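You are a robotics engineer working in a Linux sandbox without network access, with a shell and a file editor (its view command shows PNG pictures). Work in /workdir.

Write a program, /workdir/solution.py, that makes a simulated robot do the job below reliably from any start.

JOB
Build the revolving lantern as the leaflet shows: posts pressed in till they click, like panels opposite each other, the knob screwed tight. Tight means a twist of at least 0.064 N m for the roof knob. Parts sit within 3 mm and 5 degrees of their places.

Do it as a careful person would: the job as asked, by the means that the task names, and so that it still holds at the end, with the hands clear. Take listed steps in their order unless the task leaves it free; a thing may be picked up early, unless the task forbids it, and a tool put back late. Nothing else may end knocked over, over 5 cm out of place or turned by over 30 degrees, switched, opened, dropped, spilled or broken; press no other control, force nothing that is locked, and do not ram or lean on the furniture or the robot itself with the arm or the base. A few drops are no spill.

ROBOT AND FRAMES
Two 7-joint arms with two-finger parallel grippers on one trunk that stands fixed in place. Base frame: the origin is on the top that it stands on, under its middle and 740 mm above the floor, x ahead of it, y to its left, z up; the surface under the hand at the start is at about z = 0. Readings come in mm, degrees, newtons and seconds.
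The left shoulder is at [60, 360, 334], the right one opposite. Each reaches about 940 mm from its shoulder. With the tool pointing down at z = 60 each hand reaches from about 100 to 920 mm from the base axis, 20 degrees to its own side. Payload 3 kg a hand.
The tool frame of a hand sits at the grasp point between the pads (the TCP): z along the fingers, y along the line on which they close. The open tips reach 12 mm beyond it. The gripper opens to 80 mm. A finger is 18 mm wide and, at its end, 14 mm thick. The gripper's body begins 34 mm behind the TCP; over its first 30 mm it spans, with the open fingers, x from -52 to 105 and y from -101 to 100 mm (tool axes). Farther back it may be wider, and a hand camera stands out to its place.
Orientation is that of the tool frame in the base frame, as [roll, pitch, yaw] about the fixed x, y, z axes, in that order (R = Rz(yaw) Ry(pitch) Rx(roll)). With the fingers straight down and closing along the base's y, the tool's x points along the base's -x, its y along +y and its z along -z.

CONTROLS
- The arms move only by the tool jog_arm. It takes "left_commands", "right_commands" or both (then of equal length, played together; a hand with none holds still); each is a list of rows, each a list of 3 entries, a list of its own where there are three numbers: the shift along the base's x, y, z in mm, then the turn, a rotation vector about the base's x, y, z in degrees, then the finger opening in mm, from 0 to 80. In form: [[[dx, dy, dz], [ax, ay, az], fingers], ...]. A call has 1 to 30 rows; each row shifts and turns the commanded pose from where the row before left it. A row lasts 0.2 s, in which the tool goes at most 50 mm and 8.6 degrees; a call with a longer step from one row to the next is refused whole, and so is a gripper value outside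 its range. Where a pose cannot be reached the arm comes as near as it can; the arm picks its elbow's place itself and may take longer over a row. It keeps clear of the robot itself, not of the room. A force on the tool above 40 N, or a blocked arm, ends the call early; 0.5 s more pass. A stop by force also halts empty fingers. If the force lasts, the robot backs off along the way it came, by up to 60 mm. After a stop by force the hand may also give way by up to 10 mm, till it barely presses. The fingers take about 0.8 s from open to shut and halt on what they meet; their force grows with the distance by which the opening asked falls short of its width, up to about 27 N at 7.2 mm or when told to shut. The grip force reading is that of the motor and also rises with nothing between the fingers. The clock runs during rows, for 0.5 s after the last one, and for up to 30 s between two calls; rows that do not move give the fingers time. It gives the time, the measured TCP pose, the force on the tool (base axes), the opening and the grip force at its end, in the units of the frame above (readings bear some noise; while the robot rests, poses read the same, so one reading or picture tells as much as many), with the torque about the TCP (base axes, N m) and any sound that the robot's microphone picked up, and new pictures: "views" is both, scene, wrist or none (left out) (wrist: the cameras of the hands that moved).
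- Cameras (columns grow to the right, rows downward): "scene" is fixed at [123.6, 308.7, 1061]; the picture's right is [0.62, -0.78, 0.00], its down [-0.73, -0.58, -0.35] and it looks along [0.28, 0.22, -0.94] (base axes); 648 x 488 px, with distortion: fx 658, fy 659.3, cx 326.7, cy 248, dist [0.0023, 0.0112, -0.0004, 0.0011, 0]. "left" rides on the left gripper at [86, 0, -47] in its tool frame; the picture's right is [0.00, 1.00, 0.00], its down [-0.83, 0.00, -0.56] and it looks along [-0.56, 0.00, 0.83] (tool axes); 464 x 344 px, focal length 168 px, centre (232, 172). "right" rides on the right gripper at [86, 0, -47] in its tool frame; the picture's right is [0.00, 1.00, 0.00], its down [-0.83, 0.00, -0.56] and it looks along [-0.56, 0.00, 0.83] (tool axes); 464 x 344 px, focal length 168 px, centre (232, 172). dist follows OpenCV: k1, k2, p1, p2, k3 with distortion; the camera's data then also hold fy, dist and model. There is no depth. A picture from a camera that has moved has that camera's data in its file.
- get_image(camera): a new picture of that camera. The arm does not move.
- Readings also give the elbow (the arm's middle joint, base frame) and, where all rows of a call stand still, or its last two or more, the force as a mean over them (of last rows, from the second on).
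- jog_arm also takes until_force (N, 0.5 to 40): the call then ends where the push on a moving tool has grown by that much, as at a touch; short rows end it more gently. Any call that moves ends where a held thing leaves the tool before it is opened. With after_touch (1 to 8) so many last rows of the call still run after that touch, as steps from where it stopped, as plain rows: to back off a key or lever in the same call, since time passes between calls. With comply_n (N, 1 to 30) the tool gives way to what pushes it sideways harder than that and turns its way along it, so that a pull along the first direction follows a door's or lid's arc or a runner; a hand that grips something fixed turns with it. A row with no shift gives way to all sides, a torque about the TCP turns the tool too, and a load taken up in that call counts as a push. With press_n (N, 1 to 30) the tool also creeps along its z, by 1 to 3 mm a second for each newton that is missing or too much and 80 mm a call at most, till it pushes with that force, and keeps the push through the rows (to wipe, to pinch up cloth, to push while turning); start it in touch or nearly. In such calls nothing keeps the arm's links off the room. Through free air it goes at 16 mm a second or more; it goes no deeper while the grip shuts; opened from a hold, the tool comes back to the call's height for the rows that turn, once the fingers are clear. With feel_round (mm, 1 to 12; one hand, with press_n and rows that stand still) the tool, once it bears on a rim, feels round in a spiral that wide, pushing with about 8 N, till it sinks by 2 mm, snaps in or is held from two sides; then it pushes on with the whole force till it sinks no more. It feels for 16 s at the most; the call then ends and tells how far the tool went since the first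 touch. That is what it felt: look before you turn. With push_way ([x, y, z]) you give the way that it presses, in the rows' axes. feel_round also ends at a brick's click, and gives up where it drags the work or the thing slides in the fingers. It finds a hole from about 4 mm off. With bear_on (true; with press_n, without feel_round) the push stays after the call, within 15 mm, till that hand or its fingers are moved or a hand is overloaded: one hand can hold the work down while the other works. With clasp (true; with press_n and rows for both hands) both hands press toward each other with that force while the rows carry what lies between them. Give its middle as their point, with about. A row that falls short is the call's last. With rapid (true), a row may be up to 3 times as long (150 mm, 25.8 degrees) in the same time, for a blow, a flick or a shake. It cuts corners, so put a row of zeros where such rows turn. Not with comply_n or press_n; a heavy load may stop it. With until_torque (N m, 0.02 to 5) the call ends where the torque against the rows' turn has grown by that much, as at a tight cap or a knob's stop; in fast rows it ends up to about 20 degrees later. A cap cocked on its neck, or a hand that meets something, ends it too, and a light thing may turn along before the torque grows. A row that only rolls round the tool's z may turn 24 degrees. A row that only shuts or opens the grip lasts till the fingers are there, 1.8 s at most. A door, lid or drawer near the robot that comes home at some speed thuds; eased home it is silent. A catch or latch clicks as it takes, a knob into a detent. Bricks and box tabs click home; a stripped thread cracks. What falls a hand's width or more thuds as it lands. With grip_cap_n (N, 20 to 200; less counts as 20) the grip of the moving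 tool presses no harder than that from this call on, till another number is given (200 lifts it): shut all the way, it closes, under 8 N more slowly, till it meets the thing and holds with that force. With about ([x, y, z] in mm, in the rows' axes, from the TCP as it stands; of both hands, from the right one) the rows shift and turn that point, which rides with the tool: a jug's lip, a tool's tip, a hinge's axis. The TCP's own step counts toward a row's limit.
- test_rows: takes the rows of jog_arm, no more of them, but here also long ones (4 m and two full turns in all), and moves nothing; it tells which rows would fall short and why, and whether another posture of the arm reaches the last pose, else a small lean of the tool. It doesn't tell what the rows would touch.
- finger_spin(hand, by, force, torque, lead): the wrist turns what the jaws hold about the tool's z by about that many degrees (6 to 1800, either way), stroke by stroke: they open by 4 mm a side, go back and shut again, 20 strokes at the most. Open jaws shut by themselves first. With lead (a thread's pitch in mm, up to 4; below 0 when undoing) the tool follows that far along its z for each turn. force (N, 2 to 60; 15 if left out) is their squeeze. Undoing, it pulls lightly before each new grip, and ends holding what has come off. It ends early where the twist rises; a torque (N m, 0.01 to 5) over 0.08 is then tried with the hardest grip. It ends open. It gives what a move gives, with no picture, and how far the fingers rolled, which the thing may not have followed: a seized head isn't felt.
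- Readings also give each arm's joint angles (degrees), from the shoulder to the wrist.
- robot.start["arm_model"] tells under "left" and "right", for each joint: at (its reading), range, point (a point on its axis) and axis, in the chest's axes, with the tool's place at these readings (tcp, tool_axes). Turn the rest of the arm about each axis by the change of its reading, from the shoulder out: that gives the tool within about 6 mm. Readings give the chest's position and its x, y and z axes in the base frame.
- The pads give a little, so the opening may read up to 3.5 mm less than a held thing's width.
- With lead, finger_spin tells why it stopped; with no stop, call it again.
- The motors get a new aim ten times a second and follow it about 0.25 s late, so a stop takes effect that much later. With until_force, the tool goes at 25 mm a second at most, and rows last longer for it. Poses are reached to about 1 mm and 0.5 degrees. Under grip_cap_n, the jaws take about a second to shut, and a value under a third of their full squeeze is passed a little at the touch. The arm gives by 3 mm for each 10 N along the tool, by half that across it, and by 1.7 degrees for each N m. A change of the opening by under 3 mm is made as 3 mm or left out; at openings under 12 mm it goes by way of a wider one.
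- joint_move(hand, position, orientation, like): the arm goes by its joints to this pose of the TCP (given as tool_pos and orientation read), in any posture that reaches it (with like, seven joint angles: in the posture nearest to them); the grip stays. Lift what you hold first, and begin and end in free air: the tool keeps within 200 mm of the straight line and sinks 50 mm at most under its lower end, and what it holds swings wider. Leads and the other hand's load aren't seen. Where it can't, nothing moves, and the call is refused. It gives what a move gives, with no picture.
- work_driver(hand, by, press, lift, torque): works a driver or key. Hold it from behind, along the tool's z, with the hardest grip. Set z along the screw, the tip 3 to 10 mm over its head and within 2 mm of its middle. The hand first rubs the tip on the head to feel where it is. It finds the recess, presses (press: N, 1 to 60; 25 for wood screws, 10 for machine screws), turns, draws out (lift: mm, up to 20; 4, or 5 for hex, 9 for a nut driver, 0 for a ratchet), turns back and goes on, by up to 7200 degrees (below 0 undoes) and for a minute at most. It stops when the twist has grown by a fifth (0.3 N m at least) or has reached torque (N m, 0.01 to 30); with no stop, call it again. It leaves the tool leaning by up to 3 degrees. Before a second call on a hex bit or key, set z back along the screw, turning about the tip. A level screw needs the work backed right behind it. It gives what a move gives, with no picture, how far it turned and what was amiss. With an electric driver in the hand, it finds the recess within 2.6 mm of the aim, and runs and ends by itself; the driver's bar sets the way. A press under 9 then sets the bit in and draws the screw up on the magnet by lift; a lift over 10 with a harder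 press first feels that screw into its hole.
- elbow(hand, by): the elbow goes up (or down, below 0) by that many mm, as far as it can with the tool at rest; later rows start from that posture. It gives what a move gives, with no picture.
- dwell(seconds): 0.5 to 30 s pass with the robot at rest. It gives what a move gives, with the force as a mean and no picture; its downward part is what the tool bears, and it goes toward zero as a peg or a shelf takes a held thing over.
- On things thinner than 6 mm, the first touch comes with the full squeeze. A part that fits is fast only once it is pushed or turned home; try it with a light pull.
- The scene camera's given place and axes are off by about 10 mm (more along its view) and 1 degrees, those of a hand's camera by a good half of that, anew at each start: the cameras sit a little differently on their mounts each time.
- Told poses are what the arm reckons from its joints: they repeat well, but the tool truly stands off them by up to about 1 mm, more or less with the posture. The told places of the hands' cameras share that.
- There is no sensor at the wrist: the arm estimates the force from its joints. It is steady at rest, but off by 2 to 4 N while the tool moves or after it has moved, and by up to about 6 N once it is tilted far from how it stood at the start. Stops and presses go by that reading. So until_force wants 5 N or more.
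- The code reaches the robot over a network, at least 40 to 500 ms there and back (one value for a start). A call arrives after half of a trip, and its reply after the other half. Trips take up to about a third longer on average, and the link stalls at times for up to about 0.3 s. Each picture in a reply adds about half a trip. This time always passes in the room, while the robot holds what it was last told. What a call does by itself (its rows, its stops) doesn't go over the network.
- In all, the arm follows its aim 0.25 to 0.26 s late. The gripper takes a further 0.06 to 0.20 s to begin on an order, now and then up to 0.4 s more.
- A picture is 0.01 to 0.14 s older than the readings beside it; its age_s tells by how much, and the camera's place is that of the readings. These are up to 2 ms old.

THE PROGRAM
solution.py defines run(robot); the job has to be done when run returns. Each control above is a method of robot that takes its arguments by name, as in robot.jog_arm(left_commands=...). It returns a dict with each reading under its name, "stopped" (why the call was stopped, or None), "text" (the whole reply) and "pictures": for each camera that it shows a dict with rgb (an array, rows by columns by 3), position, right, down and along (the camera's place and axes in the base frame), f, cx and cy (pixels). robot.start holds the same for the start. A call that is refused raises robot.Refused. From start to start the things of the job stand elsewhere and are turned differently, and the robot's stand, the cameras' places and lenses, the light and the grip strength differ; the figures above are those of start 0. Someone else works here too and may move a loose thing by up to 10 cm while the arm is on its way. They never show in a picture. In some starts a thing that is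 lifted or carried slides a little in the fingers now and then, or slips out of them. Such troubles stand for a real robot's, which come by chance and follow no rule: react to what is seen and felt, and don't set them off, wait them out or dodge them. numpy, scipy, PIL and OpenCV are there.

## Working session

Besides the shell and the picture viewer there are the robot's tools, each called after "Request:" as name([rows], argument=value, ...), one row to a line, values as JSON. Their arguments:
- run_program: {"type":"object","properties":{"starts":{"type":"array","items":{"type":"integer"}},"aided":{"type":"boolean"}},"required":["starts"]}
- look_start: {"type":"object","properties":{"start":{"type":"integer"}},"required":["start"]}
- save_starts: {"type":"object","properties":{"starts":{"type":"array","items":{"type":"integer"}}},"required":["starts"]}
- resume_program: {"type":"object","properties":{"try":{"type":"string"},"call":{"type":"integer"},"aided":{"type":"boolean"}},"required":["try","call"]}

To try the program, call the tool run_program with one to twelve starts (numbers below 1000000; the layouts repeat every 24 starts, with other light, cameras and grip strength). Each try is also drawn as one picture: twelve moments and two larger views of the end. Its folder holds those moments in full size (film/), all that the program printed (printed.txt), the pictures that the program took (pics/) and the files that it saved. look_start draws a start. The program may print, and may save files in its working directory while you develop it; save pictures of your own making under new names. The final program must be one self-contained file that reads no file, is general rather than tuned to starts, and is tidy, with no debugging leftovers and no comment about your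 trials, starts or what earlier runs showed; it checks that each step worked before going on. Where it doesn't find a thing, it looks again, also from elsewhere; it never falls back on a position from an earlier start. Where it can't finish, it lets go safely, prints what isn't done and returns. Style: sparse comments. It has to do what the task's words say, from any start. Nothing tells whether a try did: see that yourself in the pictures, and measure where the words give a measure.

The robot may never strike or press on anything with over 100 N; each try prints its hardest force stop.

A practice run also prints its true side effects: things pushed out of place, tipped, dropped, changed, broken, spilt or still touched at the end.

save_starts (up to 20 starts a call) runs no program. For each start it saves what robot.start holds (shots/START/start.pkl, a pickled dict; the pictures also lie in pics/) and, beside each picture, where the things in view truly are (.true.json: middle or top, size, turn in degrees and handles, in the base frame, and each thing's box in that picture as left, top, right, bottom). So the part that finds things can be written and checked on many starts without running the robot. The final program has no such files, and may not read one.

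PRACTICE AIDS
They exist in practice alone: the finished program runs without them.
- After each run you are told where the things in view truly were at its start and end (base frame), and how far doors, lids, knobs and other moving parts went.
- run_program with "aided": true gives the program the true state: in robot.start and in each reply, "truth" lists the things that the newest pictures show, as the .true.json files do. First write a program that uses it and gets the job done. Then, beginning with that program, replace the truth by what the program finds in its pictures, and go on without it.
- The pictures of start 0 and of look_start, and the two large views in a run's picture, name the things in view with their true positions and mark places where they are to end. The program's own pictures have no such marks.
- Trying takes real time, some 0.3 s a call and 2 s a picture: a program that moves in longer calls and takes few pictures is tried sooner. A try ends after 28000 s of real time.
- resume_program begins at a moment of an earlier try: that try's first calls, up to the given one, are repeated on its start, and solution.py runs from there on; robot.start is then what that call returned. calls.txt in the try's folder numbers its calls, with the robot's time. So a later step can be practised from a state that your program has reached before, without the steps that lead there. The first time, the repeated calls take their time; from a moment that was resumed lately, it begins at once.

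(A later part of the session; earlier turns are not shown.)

```bash
cd /workdir; cat src/f_find.py; cat mk fin
```

```text
# ---------------------------------------------------------------- finding things by their colours

WOOD, CRIMSON, JADE, PALE, GOLD, WALNUT, YELLOW, PAINT, FOREIGN = range(9)


def ramp(values, zero, one):
    return np.clip((values - zero) / (one - zero), 0, 1)


def tints(view):
    """How well each pixel has each colour, judged against the table's wood."""
    log = np.log(cv2.GaussianBlur(view.rgb, (3, 3), 0.6) + 8)
    features = np.dstack([log[..., 0] - log[..., 1], log[..., 1] - log[..., 2], log.mean(2)])
    wood = np.array([0.16, 0.31, 4.9])
    for width in (1.5, 1.0, 1.0, 0.7):
        weight = np.exp(-0.5 * (((features - wood) / (0.06 * width, 0.08 * width, 0.3 * width)) ** 2).sum(2)) + 1e-12
        wood = np.tensordot(weight, features, 2) / weight.sum()
    red, warm, light = np.moveaxis(features - wood, 2, 0)
    crimson = ramp(red - 0.6 * np.maximum(warm, 0), 0.1, 0.24)
    yellow = ramp(warm - red, 0.3, 0.5)
    bare = ramp(np.hypot(red, warm), 0.11, 0.06) * ramp(light, -0.5, -0.35)
    return np.dstack([bare, crimson, ramp(red, -0.25, -0.42),
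                      ramp(warm, -0.08, -0.16) * ramp(np.abs(red + 0.13), 0.16, 0.1) * ramp(light, -0.35, -0.05),
                      ramp(warm - np.abs(red - 0.08), 0.05, 0.2), ramp(np.hypot(red - 0.07, warm + 0.07), 0.17, 0.1) * ramp(light, -0.25, -0.42),
                      yellow, np.maximum(crimson, yellow), 1 - bare]).astype(np.float32)


def circle(radius, z, count=12):
    return np.array([turn((0, 0, 360 * k / count)) @ (radius, 0, z) for k in range(count)])


def square(half, z):
    return np.array([turn((0, 0, yaw)) @ (half, t * half, z) for yaw in range(0, 360, 90) for t in (-0.7, -0.25, 0.25, 0.7)])


def lattice(xs, ys, zs):
    return np.array(list(itertools.product(xs, ys, zs)), float)


CONTENTS = {"rack": [("post", flat(x, 0, 6), None) for x in RACK_PITCH * np.arange(-1, 3)] + [("spindle", flat(-2 * RACK_PITCH, 0, 4), None)],
            "stand": [("panel", flat(0, y, 5), "red" if y < 0 else "yellow") for y in PANEL_PITCH * np.arange(-1.5, 2)]}

# Points of a resting thing with the colour they should show (or should not, where the weight is below 0).
MARKS = {
    "base": [(square(61, 22), CRIMSON, 1), (square(24, 22), CRIMSON, 1), (square(82, 11), CRIMSON, -1.2)],
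    "frame": [(square(61, 11), CRIMSON, 1), (square(47, 11), CRIMSON, 1), (square(24, 3), CRIMSON, -1.5), (square(78, 5), CRIMSON, -1)],
    "roof": [(square(58, 18), JADE, 1), (square(30, 30), JADE, 1), (square(78, 15), JADE, -1.2)],
    "drum": [(circle(15, 53), CRIMSON, 1), (circle(36, 52), CRIMSON, -1), (circle(27, 30), PALE, 0.3), (circle(44, 0), WOOD, 0.7)],
    "lamp": [(circle(12, 22), PALE, 1), (circle(29, 12), PALE, -1), (circle(32, 0), WOOD, 1)],
    "knob": [(circle(5, 13, 6), YELLOW, 1), (circle(30, 13), GOLD, -1), (circle(30, 0), WOOD, 0.5)],
    "rack": [(lattice([-104, -68, -22, 22, 68, 104], [-14, 14], [19]), WALNUT, 1), (lattice([-124, 124], [-12, 12], [0]), WOOD, 0.3)],
    "stand": [(lattice([-30, 30], [-70, -40, 0, 40, 70], [22]), WALNUT, 0.1), (lattice([-35, 0, 35], [-74, 74], [118]), PAINT, -0.7)],
    "post": [(lattice([0], [0], [35, 65, 95, 115]), GOLD, 0.38), (lattice([0], [-20, 20], [115]), GOLD, -0.13)],
    "spindle": [(lattice([0], [0], [28, 35, 86]), GOLD, 0.3), (lattice([0], [0], [121, 131]), GOLD, -0.2)],
    "panel": [(lattice([-42, 0, 42], [0], [101]), PAINT, 0.25), (lattice([-42, 42], [0], [10, 55]), PAINT, 0.15),
              (lattice([-60, 60], [0], [105]), PAINT, -0.18)],
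    "red": [(lattice([-42, 42], [0], [99]), CRIMSON, 0.2)],
    "yellow": [(lattice([-42, 42], [0], [99]), YELLOW, 0.2)]}
YAWS = {"base": 90, "frame": 90, "roof": 90, "rack": 360, "stand": 360}


def rests(kind, lean, height, pitch):
    return [flat(yaw=yaw) @ pose((0, 0, height), turn((0, lean, 0))) @ flat(z=-MIDDLE[kind]) for yaw in range(0, 360, pitch)]


# For things that have fallen over: their marks, the yaws to try these at, and the frames they may have there.
FALLEN = {
    "knob": (MARKS["knob"], [0], rests("knob", 92, 13, 30)),
    "lamp": (MARKS["lamp"], [0], rests("lamp", 90, 18, 24) + rests("lamp", 180, 10.6, 360)),
    "drum": ([(circle(14, 34), FOREIGN, 1), (circle(22, 36), PALE, 0.6), (circle(54, 0), WOOD, 0.5), (circle(50, 30), PALE, -0.6)],
             [0], rests("drum", 90, 28, 24) + rests("drum", 171, 30.5, 60) + rests("drum", 180, 30, 360))}


def sleeve(radius, zs):
    return np.vstack([circle(radius, z, 4) for z in zs])


# For things that may lie any way: their colour, points within and beyond their outline, the turns that keep this
# outline about the same, and the things that have that colour too.
END_FOR_END, BRASSY = [(0, 0, 0), (180, 0, 0)], ("post", "spindle", "knob", "panel")
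OUTLINES = {
    "post": (GOLD, np.vstack([lattice([0], [0], range(5, 137, 14)), sleeve(6, (22, 68, 114))]),
             np.vstack([lattice([0], [0], (-18, -9, 146, 155)), sleeve(20, (30, 106))]), END_FOR_END, BRASSY),
    "spindle": (GOLD, lattice([0], [0], range(4, 104, 6)),
                np.vstack([lattice([0], [0], (-14, -7, 111, 118)), sleeve(13, (20, 80))]), END_FOR_END, BRASSY),
    "panel": (PAINT, lattice((-44, -15, 15, 44), [0], (5, 38, 70, 103)),
              np.vstack([lattice((-56, 56), [0], (10, 54, 98)), lattice((-40, 0, 40), [0], (-7, 115))]),
              [(0, 0, 0), (0, 90, 0)], BRASSY + ("base", "frame", "drum")),
    "frame": (CRIMSON, square(54, 6), np.vstack([square(30, 6)[::2], square(78, 6)]), [(0, 0, 0)], ("base", "panel", "drum")),
    "roof": (JADE, np.vstack([square(58, 17), square(25, 28)[::2]]), square(77, 15), [(0, 0, 0)], ())}
EMBLEMS = {"red": np.array([turn((0, 72 * k, 0)) @ (0, 0, 18) + 53 * UP for k in range(5)]),
           "yellow": lattice((-26, -20, 20, 26), [0], [42])}


def robot_shape(shoulders):
    shape = Shape()
    shape.cone(52, 0, 52, 600, count=0)
    for shoulder in shoulders:
        shape.cone(82, 0, 74, 420, count=0, at=shoulder[:2])
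    return shape


class Survey:
    """Several views of the table, in which what is known already is covered up."""

    def __init__(self, views, known=()):
        self.views, self.tints, self.known = views, [tints(view) for view in views], []
        self.ends, self.open = [], []
        for view in views:
            rows, columns = np.mgrid[1:view.rgb.shape[0] + 2:3, 1:view.rgb.shape[1] + 2:3]
            rays = lift((np.dstack([columns, rows]) - view.centre) / view.focal, 1) @ view.camera[:3, :3].T
            eye = view.camera[:3, 3]
            self.ends.append((eye + rays * eye[2] / np.maximum(-rays[..., 2:], 0.1)).reshape(-1, 3))
            self.open.append(~view.fingers.hides(view.tool, eye, self.ends[-1], 3).reshape(rows.shape))
        for shape, frame in known:
            self.cover(shape, frame)

    def cover(self, shape, frame):
        self.known.append((shape, frame))
        for view, ends, clear in zip(self.views, self.ends, self.open):
            clear &= ~shape.hides(frame, view.camera[:3, 3], ends, 3).reshape(clear.shape)

    def read(self, points, colours):
        """For each view, how well the points show the colours, and whether they can be seen at all."""
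        for view, tint, clear in zip(self.views, self.tints, self.open):
            pixels = view.project(points)
            column, row = np.moveaxis(np.clip(pixels + 0.5, 0, np.array(tint.shape[1::-1]) - 1).astype(int), -1, 0)
            seen = view.inside(pixels, 1) & clear[row // 3, column // 3]
            yield tint[row, column, colours] * seen, seen

    def shown(self, points, colours, witnesses=1):
        values, seen = zip(*self.read(points, colours))
        return np.sum(values, 0) / (np.maximum(np.sum(seen, 0), witnesses) + 0.25)

    def spot(self, marks, yaws, region):
        """The likeliest few frames for a thing with these marks, each with its score."""
        points = np.vstack([points for points, _, _ in marks])
        colours, weights = np.array([(colour, weight / len(points)) for points, colour, weight in marks for _ in points]).T
        colours, weights = colours.astype(int), weights / weights[weights > 0].sum()
        core, colour, _ = marks[0]
        reach = np.linalg.norm(core[:, :2], axis=1).min()
        near = np.zeros(region.shape, np.float32)
        near[region] = self.shown(lift(GRID[region], core[0, 2]), colour)
        every = 1 if reach < 20 else 2
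        places = lift(GRID[::every, ::every][(region & (cv2.dilate(near, disc(reach)) > 0.45))[::every, ::every]], 0)
        if not len(places):
            return []
        scores, turned = np.full(len(places), -1.0), np.zeros(len(places))
        for yaw in yaws:
            marked = points @ turn((0, 0, yaw)).T
            likely = np.flatnonzero(self.shown(places[:, None] + marked[:len(core):3], colour).mean(1) > 0.3)
            score = self.shown(places[likely, None] + marked, colours) @ weights
            better = score > scores[likely]
            scores[likely[better]], turned[likely[better]] = score[better], yaw
        found = []
        while len(found) < 4 and scores.max() > 0.2:
            k = scores.argmax()
            found.append((scores[k], flat(*places[k], turned[k])))
            scores[np.linalg.norm(places - places[k], axis=1) < 18] = -1
        return found

    def candidates(self, marks, yaws, region, least):
        """The best few spots, each with its score, the views that show it and what may hide it."""
        found = self.spot(marks, yaws, region)
        return [(score, frame, [view for view in self.views if view.inside(view.project(frame[:3, 3]), 8)],
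                 [(shape, where) for shape, where in self.known if apart(where, frame) < 300 or not where[:3, 3].any()])
                for score, frame in found if score >= max(least, found[0][0] - 0.22)]

    def standing(self, kind, region, contents):
        marks = [(apply(thing.slot, points), colour, weight) for thing in contents
                 for points, colour, weight in MARKS[thing.kind] + MARKS.get(thing.colour, [])] + MARKS[kind]
        parts = [(SHAPES[kind], np.eye(4))] + [(thing.shape, thing.slot) for thing in contents]
        return [(score, *refine_group(parts, frame @ flat(yaw=yaw), views, others, (5, 5, 0.01, 0.01, 0.01, 5)))
                for score, frame, views, others in self.candidates(marks, range(0, YAWS.get(kind, 1), 6), region, 0.42)
                for yaw in ((0, -3.5, 3.5) if kind in CONTENTS else (0,))]

    def toppled(self, kind, region):
        marks, yaws, frames = FALLEN[kind]
        parts, pivot, results = [(SHAPES[kind], np.eye(4))], (0, 0, MIDDLE[kind]), []
        for score, frame, views, others in self.candidates(marks, yaws, region, 0.3):
            fits = [refine_group(parts, frame @ rest, views, others, (6, 6, 0.1, 0.05, 0.05, 12), pivot, (7, 4, 2, 2))
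                    for rest in frames]
            fits.sort(key=lambda entry: -entry[0])
            if fits[0][0] < FAIR[kind] + 0.08:
                propped = [refine_group(parts, start, views, others, (6, 6, 6, 12, 12, 12), pivot, (7, 5, 3, 2, 2))
                           for _, start in fits[:3]]
                fits += [(share - 0.06, fitted) for share, fitted in propped]
            results += [(score, *entry) for entry in fits]
        return results

    def tumbled(self, kind, region, seeds):
        """The likeliest frames of a thing in any attitude, each with its score; found by many small climbs."""
        colour, within, beyond, _, _ = OUTLINES[kind]
        middle, random = np.array([0, 0, MIDDLE[kind]]), np.random.default_rng(0)
        marks = np.vstack([within, beyond]) - middle
        weights = np.repeat([1 / len(within), -0.7 / len(beyond)], [len(within), len(beyond)])

        def rated(places, turns):
            points = places[:, None] + marks @ turns.transpose(0, 2, 1)
            sunk = np.maximum(-points[:, :len(within), 2].min(1), 0)
            return self.shown(points, colour, 2) @ weights - 0.03 * sunk - (kind not in SLIM) * (turns[:, 2, 2] < 0.3)

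        hull = np.vstack([layer[self.shown(layer, colour, 2) > 0.52] for layer in (lift(GRID[region], z) for z in range(2, 200, 5))]
                         + [apply(seed, within) for seed in seeds])
        turns = Rotation.random(12000, random).as_matrix()
        places = random.choice(hull, len(turns)) - (turns @ random.choice(marks[:len(within)], len(turns))[..., None])[..., 0]
        places[:len(seeds)], turns[:len(seeds)] = [apply(seed, middle) for seed in seeds], [seed[:3, :3] for seed in seeds]
        scores = rated(places, turns)
        for step, count in zip(np.geomspace(16, 0.8, 36), np.geomspace(1500, 100, 36).astype(int)):
            best = np.argsort(-scores)[:count]
            places, turns, scores = places[best], turns[best], scores[best]
            for _ in range(3):
                shifts, twists = random.normal(0, step, (2, count, 3)) * random.random((2, count, 3)) ** 2
                pivots = (turns @ random.choice(marks[:len(within)], count)[..., None])[..., 0]
                twists = turn(1.5 * twists)
                trial = places + shifts + pivots - (twists @ pivots[..., None])[..., 0], twists @ turns
                rating = rated(*trial)
                better = rating > scores
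                places[better], turns[better], scores[better] = trial[0][better], trial[1][better], rating[better]
        found = []
        while len(found) < 4 and scores.max() > max([0.3] + [score - 0.2 for score, _ in found]):
            k = scores.argmax()
            found.append((scores[k], pose(places[k] - turns[k] @ middle, turns[k])))
            scores[np.linalg.norm(places - places[k], axis=1) < 10] = -1
        return found

    def anyhow(self, kind, region, seeds, others):
        """Like standing, for a thing that may lie or lean any way."""
        parts, pivot, results = [(SHAPES[kind], np.eye(4))], np.array([0, 0, MIDDLE[kind]]), []
        for score, frame in self.tumbled(kind, region, seeds):
            views = [view for view in self.views if view.inside(view.project(apply(frame, pivot)), 8)]
            for flip, roll in itertools.product(OUTLINES[kind][3], (0, 30, 60) if kind == "post" else (0,)):
                start = frame @ pose(pivot, turn(flip) @ turn((0, 0, roll))) @ pose(-pivot)
                results.append((score, *refine_group(parts, start, views, others, (5, 5, 5, 8, 8, 8), pivot, (6, 4, 3, 2, 2))))
        return results

    def locate(self, kind, region, contents=(), least=0.0, fallen=False, results=()):
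        """The share of edges met by the best match for that kind of thing, with the things it holds, and its frame or None."""
        results = list(results)
        if kind not in SLIM:
            results += [(score, share + 0.06 * (fallen or bool(results)), frame) for score, share, frame in self.standing(kind, region, contents)]
        if fallen:
            results += self.toppled(kind, region)
        results = sorted((entry for entry in results if entry[1] >= least), key=lambda entry: -0.5 * entry[0] - entry[1])
        self.last = [(r[0], r[1], lean_of(r[2])) for r in results]
        if not results:
            return 0.0, None
        _, share, frame = results[0]
        if kind == "lamp" and fallen and not self.hole_shows(frame):
            frame = frame @ pose((0, 0, 21.6), turn((180, 0, 0)))
        if kind == "drum" and 60 < lean_of(frame) < 120:
            frame = max(frame, frame @ pose((0, 0, 50), turn((180, 0, 0))),
                        key=lambda end: self.shown(apply(end, circle(15, 53, 24)), CRIMSON).mean())
        return share, frame

    def hole_shows(self, lamp):
        """Whether the lamp's dark hole is at the end where this frame has it."""
        vote = 0.0
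        for view, (z, sign) in itertools.product(self.views, ((21.6, 1), (0, -1))):
            facing = sign * unit(view.camera[:3, 3] - apply(lamp, (0, 0, z))) @ lamp[:3, 2]
            middle, round_it = (view.sample(view.project(apply(lamp, circle(radius, z)))[None])[0].mean(1) for radius in (2, 9))
            vote += sign * max(facing - 0.17, 0) * (np.clip(1 - middle.min() / (np.median(round_it) + 1), 0, 0.45) - 0.2)
        return vote >= 0

    def right_way_up(self, panel, colour):
        """The panel's frame, turned over if its emblem stands on its head."""
        def ink(frame):
            return sum(view.sample(view.project(apply(frame, EMBLEMS[colour]))[None])[0, :, 1].mean() for view in self.views)

        return (max if colour == "red" else min)(panel, panel @ pose((0, 0, 108), turn((0, 180, 0))), key=ink)

    def yellowness(self, panel, others):
        points, total = apply(panel, lattice(range(-42, 43, 12), [0], [80, 92, 104])), []
        for view, tint in zip(self.views, self.tints):
            pixels = view.project(points)
            seen = view.inside(pixels) & ~np.any([shape.hides(frame, view.camera[:3, 3], points, 2) for shape, frame in others], 0)
            total += list(view.sample(pixels[None], tint[..., YELLOW] - tint[..., CRIMSON])[0, seen])
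        return np.mean(total) if total else 0.0

    def wooden(self, points):
        return np.max([value for value, _ in self.read(points, WOOD)], 0) > 0.6

    def table(self):
        bare = cv2.morphologyEx(self.wooden(lift(GRID, 0)).astype(np.uint8), cv2.MORPH_OPEN, disc(8))
        _, labels, stats, _ = cv2.connectedComponentsWithStats(cv2.dilate(bare, disc(16)))
        table = np.zeros_like(bare)
        if bare.any():
            main = (labels == 1 + stats[1:, cv2.CC_STAT_AREA].argmax()) & (bare > 0)
            cv2.fillConvexPoly(table, cv2.convexHull(np.argwhere(main)[:, ::-1].astype(np.int32)), 1)
        return table

    def clutter(self, table):
        """How high the things on the table that are not covered up can be; a leaflet slopes back from its foot."""
        floor = lift(GRID, 0)
        bare = cv2.morphologyEx(self.wooden(floor).astype(np.uint8), cv2.MORPH_OPEN, disc(8)) > 0
        seen = np.any([seen for _, seen in self.read(floor, WOOD)], 0)
        kit = cv2.dilate(height_map(self.known), disc(28)) > 0
        taken = cv2.morphologyEx((seen & ~bare & ~kit) * cv2.erode(table, disc(16)), cv2.MORPH_OPEN, disc(8)) > 0
        levels = np.arange(10, 280, 10)
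        clear = np.array([self.wooden(lift(GRID[taken], z)) for z in levels])
        heights = np.zeros(taken.shape, np.float32)
        heights[taken] = np.where(clear.any(0), levels[clear.argmax(0)], levels[-1])
        heights = cv2.dilate(heights, disc(4)) * taken
        leaflet = cv2.blur((self.shown(floor, PALE) - 0.3) * taken, (15, 15)) > 0
        depth = np.cumsum(taken, 0)
        depth -= np.maximum.accumulate(depth * ~taken, 0)
        return np.where(leaflet, np.minimum(heights, 1.9 * CELL * depth), heights).astype(np.float32)
#!/bin/bash
cat src/[a-h]_*.py dev/dlib.py dev/$1.py > solution.py && python3 dev/lint.py solution.py
#!/usr/bin/env python3
import ast,glob,subprocess,sys
src=''.join(open(f).read() for f in sorted(glob.glob('/workdir/src/[a-i]_*.py')))
lines=src.split('\n'); drop=set()
for n in ast.walk(ast.parse(src)):
    if isinstance(n,ast.Expr) and isinstance(n.value,ast.Call) and isinstance(n.value.func,ast.Attribute) and n.value.func.attr in('note','truth','check') and getattr(n.value.func.value,'id','')=='self':
        drop|=set(range(n.lineno,n.end_lineno+1))
    elif isinstance(n,ast.Assign) and isinstance(n.targets[0],ast.Attribute) and n.targets[0].attr in('refusal','last'):
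        drop|=set(range(n.lineno,n.end_lineno+1))
    elif isinstance(n,ast.FunctionDef) and n.name=='note':
        drop|=set(range(n.lineno,n.end_lineno+2))
out='\n'.join(l for i,l in enumerate(lines,1) if i not in drop)
ast.parse(out); dst=sys.argv[1] if len(sys.argv)>1 else '/workdir/solution.py'
open(dst,'w').write(out); subprocess.run(['python3','/workdir/dev/lint.py',dst]); print(out.count('\n'),'lines')
```

```bash
cd /workdir; cat src/d_arm.py src/i_run.py dev/e9.py; sed -n 1,221p src/c_parts.py | grep -n -A14 -E "def (spindle|drum|knob|lamp)|^FAIR|class Thing" | head -130
```

```text
# ---------------------------------------------------------------- arms

MOUNT = np.array([86.0, 0.0, -47.0])
MOUNT_AXES = turn((0, -34.24, 0)) @ turn((0, 0, 90))
HAND_CORNERS = np.array([(x, y, z) for z in (-42, -85) for x, y in
                         ((110, 0), (-54, 0), (22, 102), (22, -102), (-22, 102), (-22, -102))])


class Failed(Exception):
    pass


class Setback(Failed):
    """Something went wrong that another try may mend."""


class Blocked(Setback):
    pass


class Lost(Setback):
    def __init__(self, thing, how):
        super().__init__("the %s %s" % (thing.kind, how))
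        self.thing = thing


class Arm:
    def __init__(self, robot, hand):
        self.robot, self.hand, self.reading = robot, hand, robot.start
        model = robot.start["arm_model"][hand]
        self.axes = unit(model["axis"])
        self.points = np.array(model["point"]) + robot.start["chest position"]
        self.rest = np.array(model["at"])
        self.limits = np.array(model["range"])
        axes = Rotation.from_matrix(np.transpose(model["tool_axes"])).as_matrix()
        self.rest_tool = pose(np.add(model["tcp"], robot.start["chest position"]), axes)
        self.shoulder = self.points[0]
        self.sense = np.sign(self.axes[0, 2])
        self.opening = 80.0
        self.refusal = None
        self.lens = np.zeros(6)

    @property
    def tool(self):
        angles = self.reading[self.hand + "_orientation"]
        return pose(self.reading[self.hand + "_tool_pos"], Rotation.from_euler("xyz", angles, degrees=True).as_matrix())

    @property
    def gap(self):
        return self.reading[self.hand + "_finger_gap"]

    @property
    def force(self):
        return np.array(self.reading[self.hand + "_wrist_force"])

    @property
    def joints(self):
        return np.array(self.reading[self.hand + "_joint angles"])

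    @property
    def heard(self):
        return any(word in line for line in self.reading["text"].split("\n") if line.startswith("heard")
                   for word in ("snap", "click"))

    def chain(self, joints):
        """Tool poses and each joint's axis and point, for many sets of joint angles."""
        frames = np.tile(np.eye(4), (len(joints), 1, 1))
        axes, points = [], []
        for axis, point, angle in zip(self.axes, self.points, np.radians(joints - self.rest).T):
            axes.append(frames[:, :3, :3] @ axis)
            points.append(frames[:, :3, :3] @ point + frames[:, :3, 3])
            link = np.tile(np.eye(4), (len(joints), 1, 1))
            link[:, :3, :3] = Rotation.from_rotvec(angle[:, None] * axis).as_matrix()
            link[:, :3, 3] = point - link[:, :3, :3] @ point
            frames = frames @ link
        return frames @ self.rest_tool, np.stack(axes, 1), np.stack(points, 1)

    def bearing(self, position):
        offset = np.asarray(position)[..., :2] - self.shoulder[:2]
        return np.degrees(np.arctan2(offset[..., 1], offset[..., 0])), np.linalg.norm(offset, axis=-1)

    def solve(self, tools):
        """Elbow-up joint angles for many tool poses, and how far each falls short."""
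        tools = np.asarray(tools)
        heading = self.bearing(tools[:, :3, 3] - 200 * tools[:, :3, 2])[0]
        yaw = np.degrees(np.arctan2(-tools[:, 0, 1], tools[:, 1, 1]))
        joints = np.tile([0.0, 15.0, 0.0, 115.0, 0.0, 50.0, 0.0], (len(tools), 1))
        joints[:, 0] = self.sense * heading
        joints[:, 6] = wrap(self.sense * (heading - yaw) + 45) - 45
        for _ in range(30):
            reached, axes, points = self.chain(joints)
            twist = Rotation.from_matrix(tools[:, :3, :3] @ reached[:, :3, :3].transpose(0, 2, 1)).as_rotvec()
            error = np.hstack([(tools - reached)[:, :3, 3], 300 * twist])
            slopes = np.concatenate([np.cross(axes, reached[:, None, :3, 3] - points), 300 * axes], 2)
            slopes[:, 2] = 0
            step = np.linalg.solve(slopes @ slopes.transpose(0, 2, 1) + 150 * np.eye(7), slopes @ error[..., None])[..., 0]
            joints += np.degrees(step) / np.maximum(1, np.abs(step).max(1, keepdims=True) / 0.3)
            joints[:, 3] = np.clip(joints[:, 3], 30, 200)
        return joints, np.linalg.norm(error, axis=1)

    def strain(self, tools):
        """Zero for an easy pose; grows near the arm's limits and the robot's body, and is 20 or more beyond them."""
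        tools = np.asarray(tools)
        joints, short = self.solve(tools)
        low = (np.array([-140, -180, -1, 50, -80, -10, -145]) - joints) / np.array([15, 20, 1, 16, 50, 18, 43])
        high = (joints - np.array([140, 75, 1, 159, 80, 150, 55])) / np.array([15, 20, 1, 12, 50, 18, 43])
        high[:, 3] = np.minimum(high[:, 3], 1.24)
        over = np.maximum(np.maximum(low, high), 0)
        wrist = tools[:, :3, 3] - 210 * tools[:, :3, 2]
        corners = HAND_CORNERS @ tools[:, :3, :3].transpose(0, 2, 1) + tools[:, None, :3, 3]
        near = [(350 - np.linalg.norm(wrist - self.shoulder, axis=1)) / 72,
                (np.where(corners[..., 2] < 160, 106, 85) - self.bearing(corners)[1]).max(1) / 18]
        column = self.shoulder[:2] * (1, -1)
        near.append((210 - np.linalg.norm(wrist[:, :2] - column, axis=1)) / 26)
        near.append((130 - np.linalg.norm(corners[..., :2] - column, axis=2).min(1)) / 20)
        near.append((85 - np.linalg.norm(corners[..., :2], axis=2).min(1)) / 30)
        near.append((170 - np.linalg.norm(wrist[:, :2], axis=1)) / 40)
        over = np.column_stack([over, np.maximum(np.transpose(near), 0)])
        beyond = (over[:, :-4] > 1.25).any(1) | (over > 2.2).any(1)
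        return (over ** 2).sum(1) * 2.5 + 20 * beyond + np.minimum(short / 2, 50) * (short > 2)

    def rows(self, tools, start=None, step=45.0, swing=8.0):
        rows, last = [], self.tool if start is None else start
        for tool in tools:
            shift, twist, count = stride(last, tool, step, swing)
            rows += [[shift.tolist(), twist.tolist(), float(self.opening)]] * count
            last = tool
        return rows

    def rest_rows(self, count):
        return [[[0.0] * 3, [0.0] * 3, float(self.opening)]] * count

    def call(self, name, **arguments):
        self.reading = getattr(self.robot, name)(**arguments)
        return self.reading

    def jog(self, rows, look=False, **options):
        """Plays the rows; true if all of them ran without a stop."""
        for first in range(0, len(rows), 30):
            if look and first + 30 >= len(rows):
                options["views"] = "wrist"
            self.call("jog_arm", **{self.hand + "_commands": rows[first:first + 30]}, **options)
            if self.reading["stopped"] or "out of reach" in self.reading["text"]:
                return False
        return True

    def go(self, *tools, step=45.0, swing=8.0, rest=0, look=False, **options):
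        return self.jog(self.rows(tools, None, step, swing) + self.rest_rows(rest + look), look, **options)

    def grip(self, opening, **options):
        self.opening = float(np.clip(opening, 0, 80))
        return self.jog(self.rest_rows(2), **options)

    def view(self):
        picture = self.reading.get("pictures", {}).get(self.hand)
        if picture is None:
            picture = self.robot.get_image(camera=self.hand)["pictures"][self.hand]
        view = View(picture, self.hand, self.tool, self.gap)
        view.told = pose(apply(self.tool, MOUNT), view.told[:3, :3])
        view.camera = view.told @ nudge(self.lens)
        return view

    def arc(self, start, goal, height, reach):
        """Poses from over the start to over the goal: round the shoulder, within `reach` and without winding the wrist up."""
        (a0, r0), (a1, r1) = self.bearing(start[:3, 3]), self.bearing(goal[:3, 3])
        yaws, leans = [], []
        for tool, angle in ((start, a0), (goal, a1)):
            yaw = np.degrees(np.arctan2(-tool[0, 1], tool[1, 1]))
            yaws.append(angle - self.sense * (wrap(self.sense * (angle - yaw) + 45) - 45))
            leans.append(turn_of(downward(yaw).T @ tool[:3, :3]))
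        z0, z1 = max(start[2, 3], height), max(goal[2, 3], height)
        count = int(max(1, np.ceil(abs(a1 - a0) / 20), np.ceil(abs(yaws[1] - yaws[0]) / 40)))
        tools = []
        for t in np.linspace(0, 1, count + 1):
            angle, radius = np.radians(a0 + t * (a1 - a0)), r0 + t * (r1 - r0)
            radius += (np.clip(radius, 380, reach) - radius) * min(1, 2.5 * min(t, 1 - t)) * min(1, abs(a1 - a0) / 40)
            x, y = self.shoulder[:2] + radius * np.array([np.cos(angle), np.sin(angle)])
            axes = downward(yaws[0] + t * (yaws[1] - yaws[0])) @ turn(leans[0] + t * (leans[1] - leans[0]))
            tools.append(pose((x, y, z0 + t * (z1 - z0)), axes))
        return tools

    def reaches(self, tools):
        try:
            reply = self.robot.test_rows(**{self.hand + "_commands": self.rows(tools, None, 2000, 170)})
        except self.robot.Refused:
            return False
        self.refusal = reply["text"][:200]
        return "every row is in reach" in reply["text"]

    def swing(self, tool):
        angles = Rotation.from_matrix(tool[:3, :3]).as_euler("xyz", degrees=True)
        try:
            self.call("joint_move", hand=self.hand, position=tool[:3, 3].tolist(), orientation=angles.tolist(),
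                      like=self.solve([tool])[0][0].tolist())
        except self.robot.Refused:
            raise Blocked("the %s hand has no way to %s" % (self.hand, tool[:3, 3].round()))

    def elbows(self):
        """Where the elbow is, and where it would be in the plain posture."""
        return self.chain(np.vstack([self.joints, self.solve([self.tool])[0]]))[2][:, 3]

    def swivel(self):
        return float(np.linalg.norm(np.subtract(*self.elbows())))

    def make_way(self, tools):
        """Shifts the elbow until the poses can be reached."""
        for by in (-25.0, -35.0, 60.0):
            if self.reaches(tools):
                return
            with contextlib.suppress(self.robot.Refused):
                self.call("elbow", hand=self.hand, by=by)

    def raise_elbow(self):
        now, plain = self.elbows()
        if np.linalg.norm(plain - now) > 70 and plain[2] > now[2] + 3:
            self.call("elbow", hand=self.hand, by=float(plain[2] - now[2]))



def run(robot):
    builder = Builder(robot)
    try:
        builder.survey()
        builder.build()
        print("The lantern is built.")
    except Exception as trouble:
        missing = [kind for kind in FITS if builder.loose(kind) or not builder.things]
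        print("Not finished: %s. Still to fit: %s." % (trouble, ", ".join(missing)))
    builder.retire()
    for doubt in builder.doubts:
        print("In doubt: %s." % doubt)
class Dev(Logged,Builder):
    def find(self,thing,least=0.55):
        try: super().find(thing,least)
        finally:
            self.truth(self.active,thing.kind,near=thing.place)
            self.note('found',thing.kind,apply(thing.frame,(0,0,{'lamp':12,'spindle':52,'drum':29,'post':68.5,'knob':18}.get(thing.kind,0))),lean_of(thing.frame))
def run(robot):
    d=Dev(robot)
    try: d.survey(); d.compare(); d.build(); d.note('DONE')
    except Exception: d.note('EXC',traceback.format_exc()[-900:])
    try: d.retire()
    except Exception: d.note('EXC',traceback.format_exc()[-900:])
    d.note('doubts',d.doubts); d.dump()
22:def lamp_shape():
23-    shape = Shape()
24-    shape.cone(18, 0, 18, 21.6, WHITE, 6)
25-    shape.ring(17.9, 21.6, LIGHT, 32)
26-    shape.ring(18, 0, WHITE, 24)
27-    shape.ring(5.2, 21.6, DARK, 16)
28-    return shape
29-
30-
31:def spindle_shape():
32-    shape = Shape()
33-    for r0, z0, r1, z1, count in ((3, 1.5, 3, 21, 5), (6.8, 23, 6.8, 36, 5), (6.8, 36, 5, 41.1, 2), (2.9, 42, 2.9, 85, 14),
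34-                                  (5.35, 85, 5.35, 88.3, 0), (2, 88.3, 2, 99.2, 4), (2, 99.2, 0.6, 104, 2)):
35-        shape.cone(r0, z0, r1, z1, BRASS, count)
36-    shape.ring(5.35, 88.3, ANY, 12)
37-    shape.ring(5, 41.1, ANY, 10)
38-    shape.ring(6.8, 23.2, BRASS, 12)
39-    return shape
40-
41-
42:def drum_shape():
43-    shape = Shape()
44-    shape.cone(28, 0.2, 28, 49.8, ANY, 8)
45-    shape.cone(21, 50, 21, 55, count=0)
46-    shape.cone(6, 55, 6, 58, count=0)
47-    shape.ring(28, 49.8, LIGHT, 32)
48-    shape.ring(28, 0.2, ANY, 32, side=UP)
49-    shape.ring(26.2, 0.4, DARK, 24)
50-    shape.cone(28, 0.2, 28, 3, count=0, sides=36)
51-    shape.ring(6.05, 58, ANY, 16)
52-    shape.ring(2.1, 58, DARK, 8)
53-    return shape
54-
55-
56-def post_shape():
--
120:def knob_shape():
121-    shape = Shape()
122-    for r0, z0, r1, z1, count in ((13, 0, 12.8, 17, 8), (12, 17.3, 5.5, 21, 2), (5.5, 21, 7.7, 27, 3),
123-                                  (7.7, 27, 4.7, 32, 3), (4.7, 32, 0.6, 36, 3)):
124-        shape.cone(r0, z0, r1, z1, BRASS, count)
125-    shape.ring(13, 0, ANY, 24)
126-    shape.ring(12.3, 17.3, ANY, 24)
127-    shape.ring(3.2, 0, DARK, 10)
128-    return shape
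129-
130-
131-def slab_shape(x, y, height):
132-    shape = Shape()
133-    for z in (0, height):
134-        corners = [(-x, -y, z), (x, -y, z), (x, y, z), (-x, y, z)]
--
147:FAIR = {"base": 0.7, "lamp": 0.7, "spindle": 0.7, "drum": 0.62, "post": 0.68, "panel": 0.68, "frame": 0.7,
148-        "roof": 0.62, "knob": 0.62}
149-MIDDLE = {"lamp": 11.0, "spindle": 52.0, "drum": 28.0, "post": 68.0, "panel": 54.0, "frame": 6.0, "roof": 20.0, "knob": 12.0}
150-
151-
152:class Thing:
153-    """A part with its frame in the room; `slot` is its frame in its holder's, `seat` that in the base's once it is fitted."""
154-
155-    def __init__(self, kind, frame=None, colour=None, holder=None, slot=None):
156-        self.kind, self.frame, self.colour, self.holder, self.slot = kind, frame, colour, holder, slot
157-        self.shape, self.grip, self.seat = SHAPES[kind], kind, None
158-
159-    @property
160-    def place(self):
161-        return self.frame[:3, 3]
162-
163-    @property
164-    def fallen(self):
165-        return lean_of(self.frame) > 15
166-
```

```bash
cd /workdir; cat tmp/s.sh tmp/n.sh; tmp/n.sh 046_start0 "leaning|shut|down|truth|Setback|doubt" 170 | sed -n 1,200p | awk '$2>600' | head -70
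```

```text
#!/bin/bash
for r in runs/$1*/; do echo "== $r $(grep -c '^shut' $r/notes.txt) grips; $(grep -c SLID $r/notes.txt) slid"; sed 's/ M\[[^]]*\]//; s/; the commanded pose.*//; s/  */ /g' $r/notes.txt | grep -E "^(HARD|dragged|LOST|Setback|Blocked|BUMP|MISS|JOINT|short|DONE|doubts|found|knob|FORCED|.*Failed:|.*Error| OFF)" | cut -c1-${2:-150}; done
#!/bin/bash
# usage: n.sh run [pattern]
sed 's/stopped in row \([0-9]*\) ([a-z]* hand): the force on the tool changed by as much as was asked; the commanded.*/TOUCH\1/; s/ M\[[^]]*\]//; s/; the commanded pose.*//; s/  */ /g' runs/$1*/notes.txt | grep -E "${2:-.}" | cut -c1-${3:-170}
down [ 0.27 -0.37 0.3 ] l t201 [317.2 813.6 23.4] F[-0.6 0.7 0.8] gap 51.9/0 
shut l t203 [317.3 813.5 23.5] F[-0.4 0.8 0.9] gap 35.2/26 
 truth lantern base [344.0, 285.0, 11.0] -150.00 0 [0.0, 22.0]
 truth round lamp [344.0, 284.0, 26.0] -150.00 0 [14.0, 38.0]
down [-0.06 -0.34 -0.26] l t250 [163. 665.9 80.4] F[ 1. 1.1 -0.7] gap 26.2/0 
shut l t252 [162.9 665.9 80.5] F[ 1. 1.2 -0.6] gap 5.9/27 
 truth lantern base [344.0, 285.0, 11.0] -150.00 0 [0.0, 22.0]
 truth brass spindle [344.0, 284.0, 72.0] 109.00 0 [20.0, 124.0]
#24 leaning spindle [ 0.23 -0.01 0.04 -0.4 -1.29 -0. ] 0.85
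#25 leaning spindle [ 0.23 -0.01 0.04 -0.4 -1.29 -0. ] 0.85
 truth lantern base [344.0, 285.0, 11.0] -150.00 0 [0.0, 22.0]
 truth brass spindle [344.0, 284.0, 72.0] 109.00 0 [20.0, 124.0]
down [-0.53 -0.15 -0.5 ] r t312 [490.5 306.9 39.6] F[-1.3 0.6 0.9] gap 75.9/0 
shut r t314 [490.5 307. 39.3] F[-0.8 0.8 0. ] gap 53.7/8 
 truth lantern base [344.0, 285.0, 11.0] -150.00 0 [0.0, 22.0]
 truth picture drum [344.0, 284.0, 87.0] -97.00 1 [58.0, 116.0]
#35 leaning drum [ 0.44 0.34 0.3 0.28 -1.05 0. ] 0.85
down [0.46 1.06 0.18] l t378 [342.4 681.4 113.9] F[ 0.9 -0.7 -1.9] gap 35.9/0 
shut l t380 [342.2 681.5 113.7] F[ 1.1 -1.1 -1.8] gap 18.0/27 
 truth lantern base [414.0, 274.0, 11.0] -148.00 0 [0.0, 22.0]
 truth picture drum [418.0, 272.0, 87.0] -96.00 5 [55.0, 118.0]
 truth grooved post [488.0, 256.0, 78.0] 121.00 0 [9.0, 146.0]
down [-0.08 0.6 0.2 ] l t436 [208.4 670.9 113.7] F[ 0.1 -0.2 -1.5] gap 36.3/0 
shut l t437 [208.4 670.9 113.7] F[ 0.1 -0.3 -1.5] gap 18.0/27 
 truth lantern base [414.0, 274.0, 11.0] -149.00 0 [0.0, 22.0]
 truth picture drum [419.0, 273.0, 87.0] -96.00 5 [55.0, 118.0]
 truth grooved post [489.0, 256.0, 78.0] 121.00 0 [9.0, 146.0]
 truth grooved post [433.0, 349.0, 78.0] -149.00 0 [9.0, 146.0]
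down [-0.58 0.8 0.31] l t488 [298.7 678.4 113.3] F[-0.3 -0.3 -0.9] gap 36.1/0 
shut l t490 [298.6 678.4 113.4] F[-0.5 -0.3 -1. ] gap 18.0/27 
 truth lantern base [415.0, 274.0, 11.0] -149.00 0 [0.0, 22.0]
 truth picture drum [419.0, 273.0, 87.0] -96.00 5 [55.0, 118.0]
 truth grooved post [489.0, 256.0, 78.0] 121.00 0 [9.0, 146.0]
 truth grooved post [396.0, 200.0, 78.0] 121.00 0 [9.0, 146.0]
 truth grooved post [433.0, 349.0, 78.0] -149.00 0 [9.0, 146.0]
down [ 0.15 -0.11 0.29] l t542 [253.7 674.9 113.1] F[-0.6 0. 0.4] gap 36.1/0 
shut l t544 [253.8 674.9 113.2] F[-0.7 0. 0.7] gap 17.8/27 
 truth lantern base [414.0, 274.0, 11.0] -149.00 0 [0.0, 22.0]
 truth picture drum [419.0, 273.0, 87.0] -96.00 5 [55.0, 118.0]
 truth grooved post [489.0, 256.0, 78.0] 121.00 0 [9.0, 146.0]
 truth grooved post [396.0, 200.0, 78.0] 121.00 0 [9.0, 146.0]
 truth grooved post [340.0, 293.0, 78.0] -59.00 0 [9.0, 146.0]
 truth grooved post [433.0, 349.0, 78.0] -149.00 0 [9.0, 146.0]
#80 leaning drum [-0.14 0.4 0.26 0.73 3.2 -0. ] 0.85
 truth lantern base [414.0, 274.0, 11.0] -149.00 0 [0.0, 22.0]
 truth picture drum [419.0, 273.0, 87.0] -96.00 5 [55.0, 118.0]
#81 leaning drum [-0.3 0.87 0.64 1.28 3.55 -0. ] 0.92
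#82 leaning drum [-0.62 1.2 1.05 1.66 3.8 0. ] 0.91
down [-0.12 -0.2 0.04] r t609 [422. 271.3 129.4] F[-1. 1.1 1. ] gap 22.0/0 
shut r t610 [422.1 271.3 129.5] F[-0.9 1.1 0.9] gap 5.9/0 
#84 leaning drum [-0.62 1.01 0.42 0.42 -0.73 0. ] 0.84
 truth lantern base [414.0, 274.0, 11.0] -149.00 0 [0.0, 22.0]
 truth picture drum [414.0, 274.0, 87.0] -96.00 0 [58.0, 116.0]
down [ 0.04 0.44 -0.43] l t654 [454.1 713.6 105.8] F[ 1.1 -0.5 -0.9] gap 18.0/0 
shut l t655 [453.9 713.5 105.8] F[ 0.2 -0.8 -0.8] gap 3.1/27 
 truth lantern base [415.0, 274.0, 11.0] -148.00 0 [0.0, 22.0]
 truth red lantern panel [444.0, 228.0, 76.0] -149.00 0 [22.0, 130.0]
 truth picture drum [419.0, 273.0, 87.0] -95.00 5 [56.0, 118.0]
down [-0.46 -0.42 -0.43] l t701 [491.5 726.1 96.1] F[ 0. 0.4 -1. ] gap 18.0/0 
shut l t703 [491.4 726.1 96.4] F[ 0.1 0.1 -1. ] gap 3.1/27 
 truth lantern base [416.0, 275.0, 11.0] -149.00 0 [0.0, 22.0]
 truth red lantern panel [443.0, 230.0, 76.0] -150.00 0 [22.0, 130.0]
 truth red lantern panel [388.0, 322.0, 76.0] -149.00 0 [22.0, 130.0]
 truth picture drum [420.0, 274.0, 87.0] -96.00 5 [55.0, 118.0]
down [-0.17 0.12 0.07] l t750 [568.6 753.7 105.8] F[ 0.7 0.9 -0.8] gap 18.0/0 
shut l t752 [568.6 753.7 106.1] F[0.8 1.2 0.3] gap 3.1/28 
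 truth lantern base [416.0, 275.0, 11.0] -149.00 0 [0.0, 22.0]
 truth red lantern panel [443.0, 230.0, 76.0] -150.00 0 [22.0, 130.0]
 truth red lantern panel [389.0, 322.0, 76.0] -149.00 0 [22.0, 130.0]
 truth yellow lantern panel [462.0, 303.0, 76.0] -59.00 1 [22.0, 130.0]
```

```bash
cd /workdir; cat dev/dlib.py | head -90; cat dev/see.py | head -50
```

```text
import pickle, traceback, time
np.set_printoptions(precision=2, suppress=True, linewidth=190)
NAMES={'lantern base':'base','round lamp':'lamp','brass spindle':'spindle','picture drum':'drum','top frame':'frame','lantern roof':'roof','grooved post':'post','roof knob':'knob','red lantern panel':'panel','yellow lantern panel':'panel'}
_call=Arm.call
def _logged(self,name,**k):
    r=_call(self,name,**k)
    if 'passed its limit' in r['text'] or 'leant' in r['text']:
        open('notes.txt','a').write('HARD %s t%.0f %s %s %s\n'%(name,r['clock'],self.hand,self.tool[:3,3].round(),[l[:150] for l in r['text'].split('\n') if 'its limit' in l or 'leant' in l]))
    return r
Arm.call=_logged
class Logged:
    LOG=[]; VIEWS=[]; TEXT=[]
    def note(self,*words,arm=None,entries=None,**data):
        s=' '.join(('%.2f'%w if isinstance(w,float) else str(w)) for w in words)
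        if arm is not None:
            r=arm.reading; extra=[l for l in r['text'].split('\n') if l.strip() and not l.startswith(('clock','left_','right_','chest','left joints','right joints','stops so'))]
            s+=' %s t%.0f %s F%s M%s gap %.1f/%.0f %s'%(arm.hand[0],r['clock'],arm.tool[:3,3].round(1),arm.force,r[arm.hand+'_moment'],arm.gap,r[arm.hand+'_grasp_force'],' | '.join(extra)[:260])
        if entries is not None:
            names={id(v):k for k,v in SHAPES.items()}; E=[]
            for e in entries:
                if not any(e[0] is v for v in self.VIEWS): self.VIEWS.append(e[0])
                E.append(([e[0] is v for v in self.VIEWS].index(True),e[1],names.get(id(e[2])),e[3],[(names.get(id(a)),b) for a,b in e[4]]))
            s='#%d '%len(self.LOG)+s; self.LOG.append(E)
        self.TEXT.append(s); open('notes.txt','a').write(s+'\n')
    def dump(self):
        V=[dict(v.__dict__,rgb=v.rgb.astype(np.uint8),fingers=None) for v in self.VIEWS]
        pickle.dump((V,self.LOG),open('log.pkl','wb'))
    def truth(self,arm,*kinds,near=None):
        for t in arm.reading.get('truth',[]):
            if NAMES.get(t['name']) in kinds and (near is None or np.hypot(*(np.array(t['centre'][:2])-near[:2]))<110): self.note('    truth',t['name'],t['centre'],t['yaw'],t['tilt'],t['foot_top_z'])
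    def check(self,load):
        h={'lamp':12,'spindle':52,'drum':29,'post':68.5,'panel':54,'frame':5.5,'roof':36,'knob':18}[load.thing.kind]; c=apply(load.frame,(0,0,h))
        for t in load.arm.reading.get('truth',[]):
            if NAMES.get(t['name'])==load.thing.kind and np.linalg.norm(c-t['centre'])<30: self.note('    err',load.thing.kind,((t['centre']-c)@load.arm.tool[:3,:3]).round(1),'tilt',t['tilt'],'%.1f'%lean_of(load.frame))
    def from_truth(self,tr):
        T=[]
        for t in tr:
            k=NAMES.get(t['name']); c=t['centre']
            if not k:
                if 'leaflet' in t['name']:
                    loc=apply(inverse(flat(c[0],c[1],0,t['yaw'])),lift(GRID,0)); m=(abs(loc[...,0])<210)&(abs(loc[...,1])<97)
                    self.clutter[m]=np.maximum(self.clutter[m],np.minimum((loc[...,1][m]+97)*1.9,265))
                elif 'hold' not in t['name']:
                    loc=apply(inverse(flat(c[0],c[1],0,t['yaw'])),lift(GRID,0)); m=(abs(loc[...,0])<t['size'][0]/2+2)&(abs(loc[...,1])<t['size'][1]/2+2)
                    self.clutter[m]=np.maximum(self.clutter[m],t['foot_top_z'][1])
                continue
            F=flat(c[0],c[1],t['foot_top_z'][0],t['yaw'])
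            if k=='knob': F=flat(c[0],c[1],13,t['yaw'])@pose((0,0,0),turn((0,90,0)))@pose((0,0,-18))
            T.append(Thing(k,F,t['name'].split()[0] if k=='panel' else None))
        P=sorted([t for t in T if t.kind=='post'],key=lambda t:t.place[0]); T.append(Thing('rack',flat(*P[1].place[:2],0,yaw_of(P[1].frame)+90)))
        P=[t for t in T if t.kind=='panel']; T.append(Thing('stand',flat(*np.mean([p.place[:2] for p in P],0),0,yaw_of(P[0].frame))))
        self.things=T; self.base=[t for t in T if t.kind=='base'][0]
        self.table=(GRID[...,1]<max(t.place[1] for t in T)+70)&(GRID[...,0]<700)
    def compare(self):
        for t in self.robot.start.get('truth',[]):
            k=NAMES.get(t['name']); C=[u for u in self.things if u.kind==k and (u.colour or '') in t['name']]
            if C:
                d=min(np.hypot(*(apply(u.frame,(0,0,18))-t['centre'])[:2]) for u in C)
                if d>4: self.note('    OFF',t['name'],'%.0f'%d)
        pickle.dump(self.robot.start.get('truth',[]),open('truth.pkl','wb'))
import sys,pickle,glob
sys.path.insert(0,'/workdir/dev')
for f in sorted(glob.glob('/workdir/src/[a-h]_*.py')): exec(open(f).read())
np.set_printoptions(precision=2,suppress=True,linewidth=170)
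from mont import mont
def load(run):
    V,L=pickle.load(open(glob.glob(f'/workdir/runs/{run}*/log.pkl')[0],'rb')); W=[]
    for d in V:
        v=View.__new__(View); v.__dict__=dict(d,rgb=d['rgb'].astype(np.float32),fingers=fingers(d['gap'])); W.append(v)
    return [[(W[i],c,SHAPES.get(k),F,[(SHAPES[a],b) for a,b in o if a]) for i,c,k,F,o in E] for E in L]
def overlay(entries,size=520,pad=14,dots=True,box=None):
    v=entries[-1][0]; entries=[e for e in entries if e[0] is v]
    SS=[Sight(*e) for e in entries]; SS=[S for S in SS if len(S.points)]
    if box is None:
        a=np.vstack([S.pixels for S in SS]) if SS else np.array([[150,120],[310,330]])
        c=(a.min(0)+a.max(0))/2; h=np.ptp(a,axis=0).max()/2+pad
    else: c=np.array(box[:2],float); h=box[2]
    s=size/(2*h); M=np.array([[s,0,size/2-s*c[0]],[0,s,size/2-s*c[1]]])
    im=cv2.warpAffine(v.rgb[:,:,::-1].astype(np.uint8),M,(size,size),flags=cv2.INTER_CUBIC)
    for S in SS if dots else []:
        S.measure(2); ok=((np.abs(S.offsets)<0.9)&(S.weights>0.15)).any(1)
        for p,o in zip(S.pixels,ok): cv2.circle(im,tuple(int(round(t*16)) for t in M@[*p,1]),24,(0,255,0) if o else (255,0,255),-1,cv2.LINE_AA,4)
    return im
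if __name__=='__main__':
    L=load(sys.argv[1]); ims=[]
    for t in sys.argv[2].split(','):
        n=int(t.rstrip('rf')); ims.append((t,overlay(L[n],int(sys.argv[4]) if len(sys.argv)>4 else 480,dots='r' not in t,box=(232,172,232) if 'f' in t else None)))
    mont(ims,'/workdir/tmp/a.png',int(sys.argv[3]) if len(sys.argv)>3 else 4,1)
def ortho(v,cam,F,xr,yr,s=8,grid=10):
    xs=np.arange(xr[0],xr[1],1/s); ys=np.arange(yr[1],yr[0],-1/s)
    P=F[:3,3]+xs[None,:,None]*F[:3,0]+ys[:,None,None]*F[:3,1]
    im=cv2.remap(v.rgb[:,:,::-1].astype(np.uint8),v.project(P,cam).astype(np.float32),None,cv2.INTER_CUBIC)
    for y in range(int(np.ceil(yr[0]/grid)*grid),int(yr[1]),grid):
        r=int((yr[1]-y)*s); cv2.line(im,(0,r),(14,r),(255,255,0),1); cv2.putText(im,str(y),(16,r+4),0,0.4,(255,255,0),1)
    for x in range(int(np.ceil(xr[0]/grid)*grid),int(xr[1]),grid):
        c=int((x-xr[0])*s); cv2.line(im,(c,im.shape[0]-12),(c,im.shape[0]),(255,255,0),1); cv2.putText(im,str(x),(c-6,im.shape[0]-14),0,0.4,(255,255,0),1)
    return im

def bundle(make,d0,groups,sp=(1.5,1.5,1.5,1,1,1),sd=1.5,reaches=(4,3,2,2,2),fixed=()):
    """groups: list of (F,[(view,cam,others)])"""
    names=[k for k in d0 if k not in fixed]; n=len(names); x=np.zeros(n+6*len(groups)); prior=np.array([sd]*n+list(sp)*len(groups))
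    shape=lambda x: make(**dict(d0,**{k:d0[k]+x[i] for i,k in enumerate(names)}))
    for reach in reaches:
        sh0=shape(x); alt=[shape(x+0.01*np.eye(len(x))[i]) for i in range(n)]; J=[];O=[];W=[];E=[]
        for g,(F0,vs) in enumerate(groups):
            p=x[n+6*g:n+6*g+6]; F=F0@nudge(p)
            for v,c,o in vs:
                S=Sight(v,c,sh0,F,o); E.append((v,c,sh0,F,o))
                if not len(S.points): continue
                S.measure(reach); j=np.zeros((len(S.points),len(x))); eye=apply(inverse(F),c[:3,3])
```

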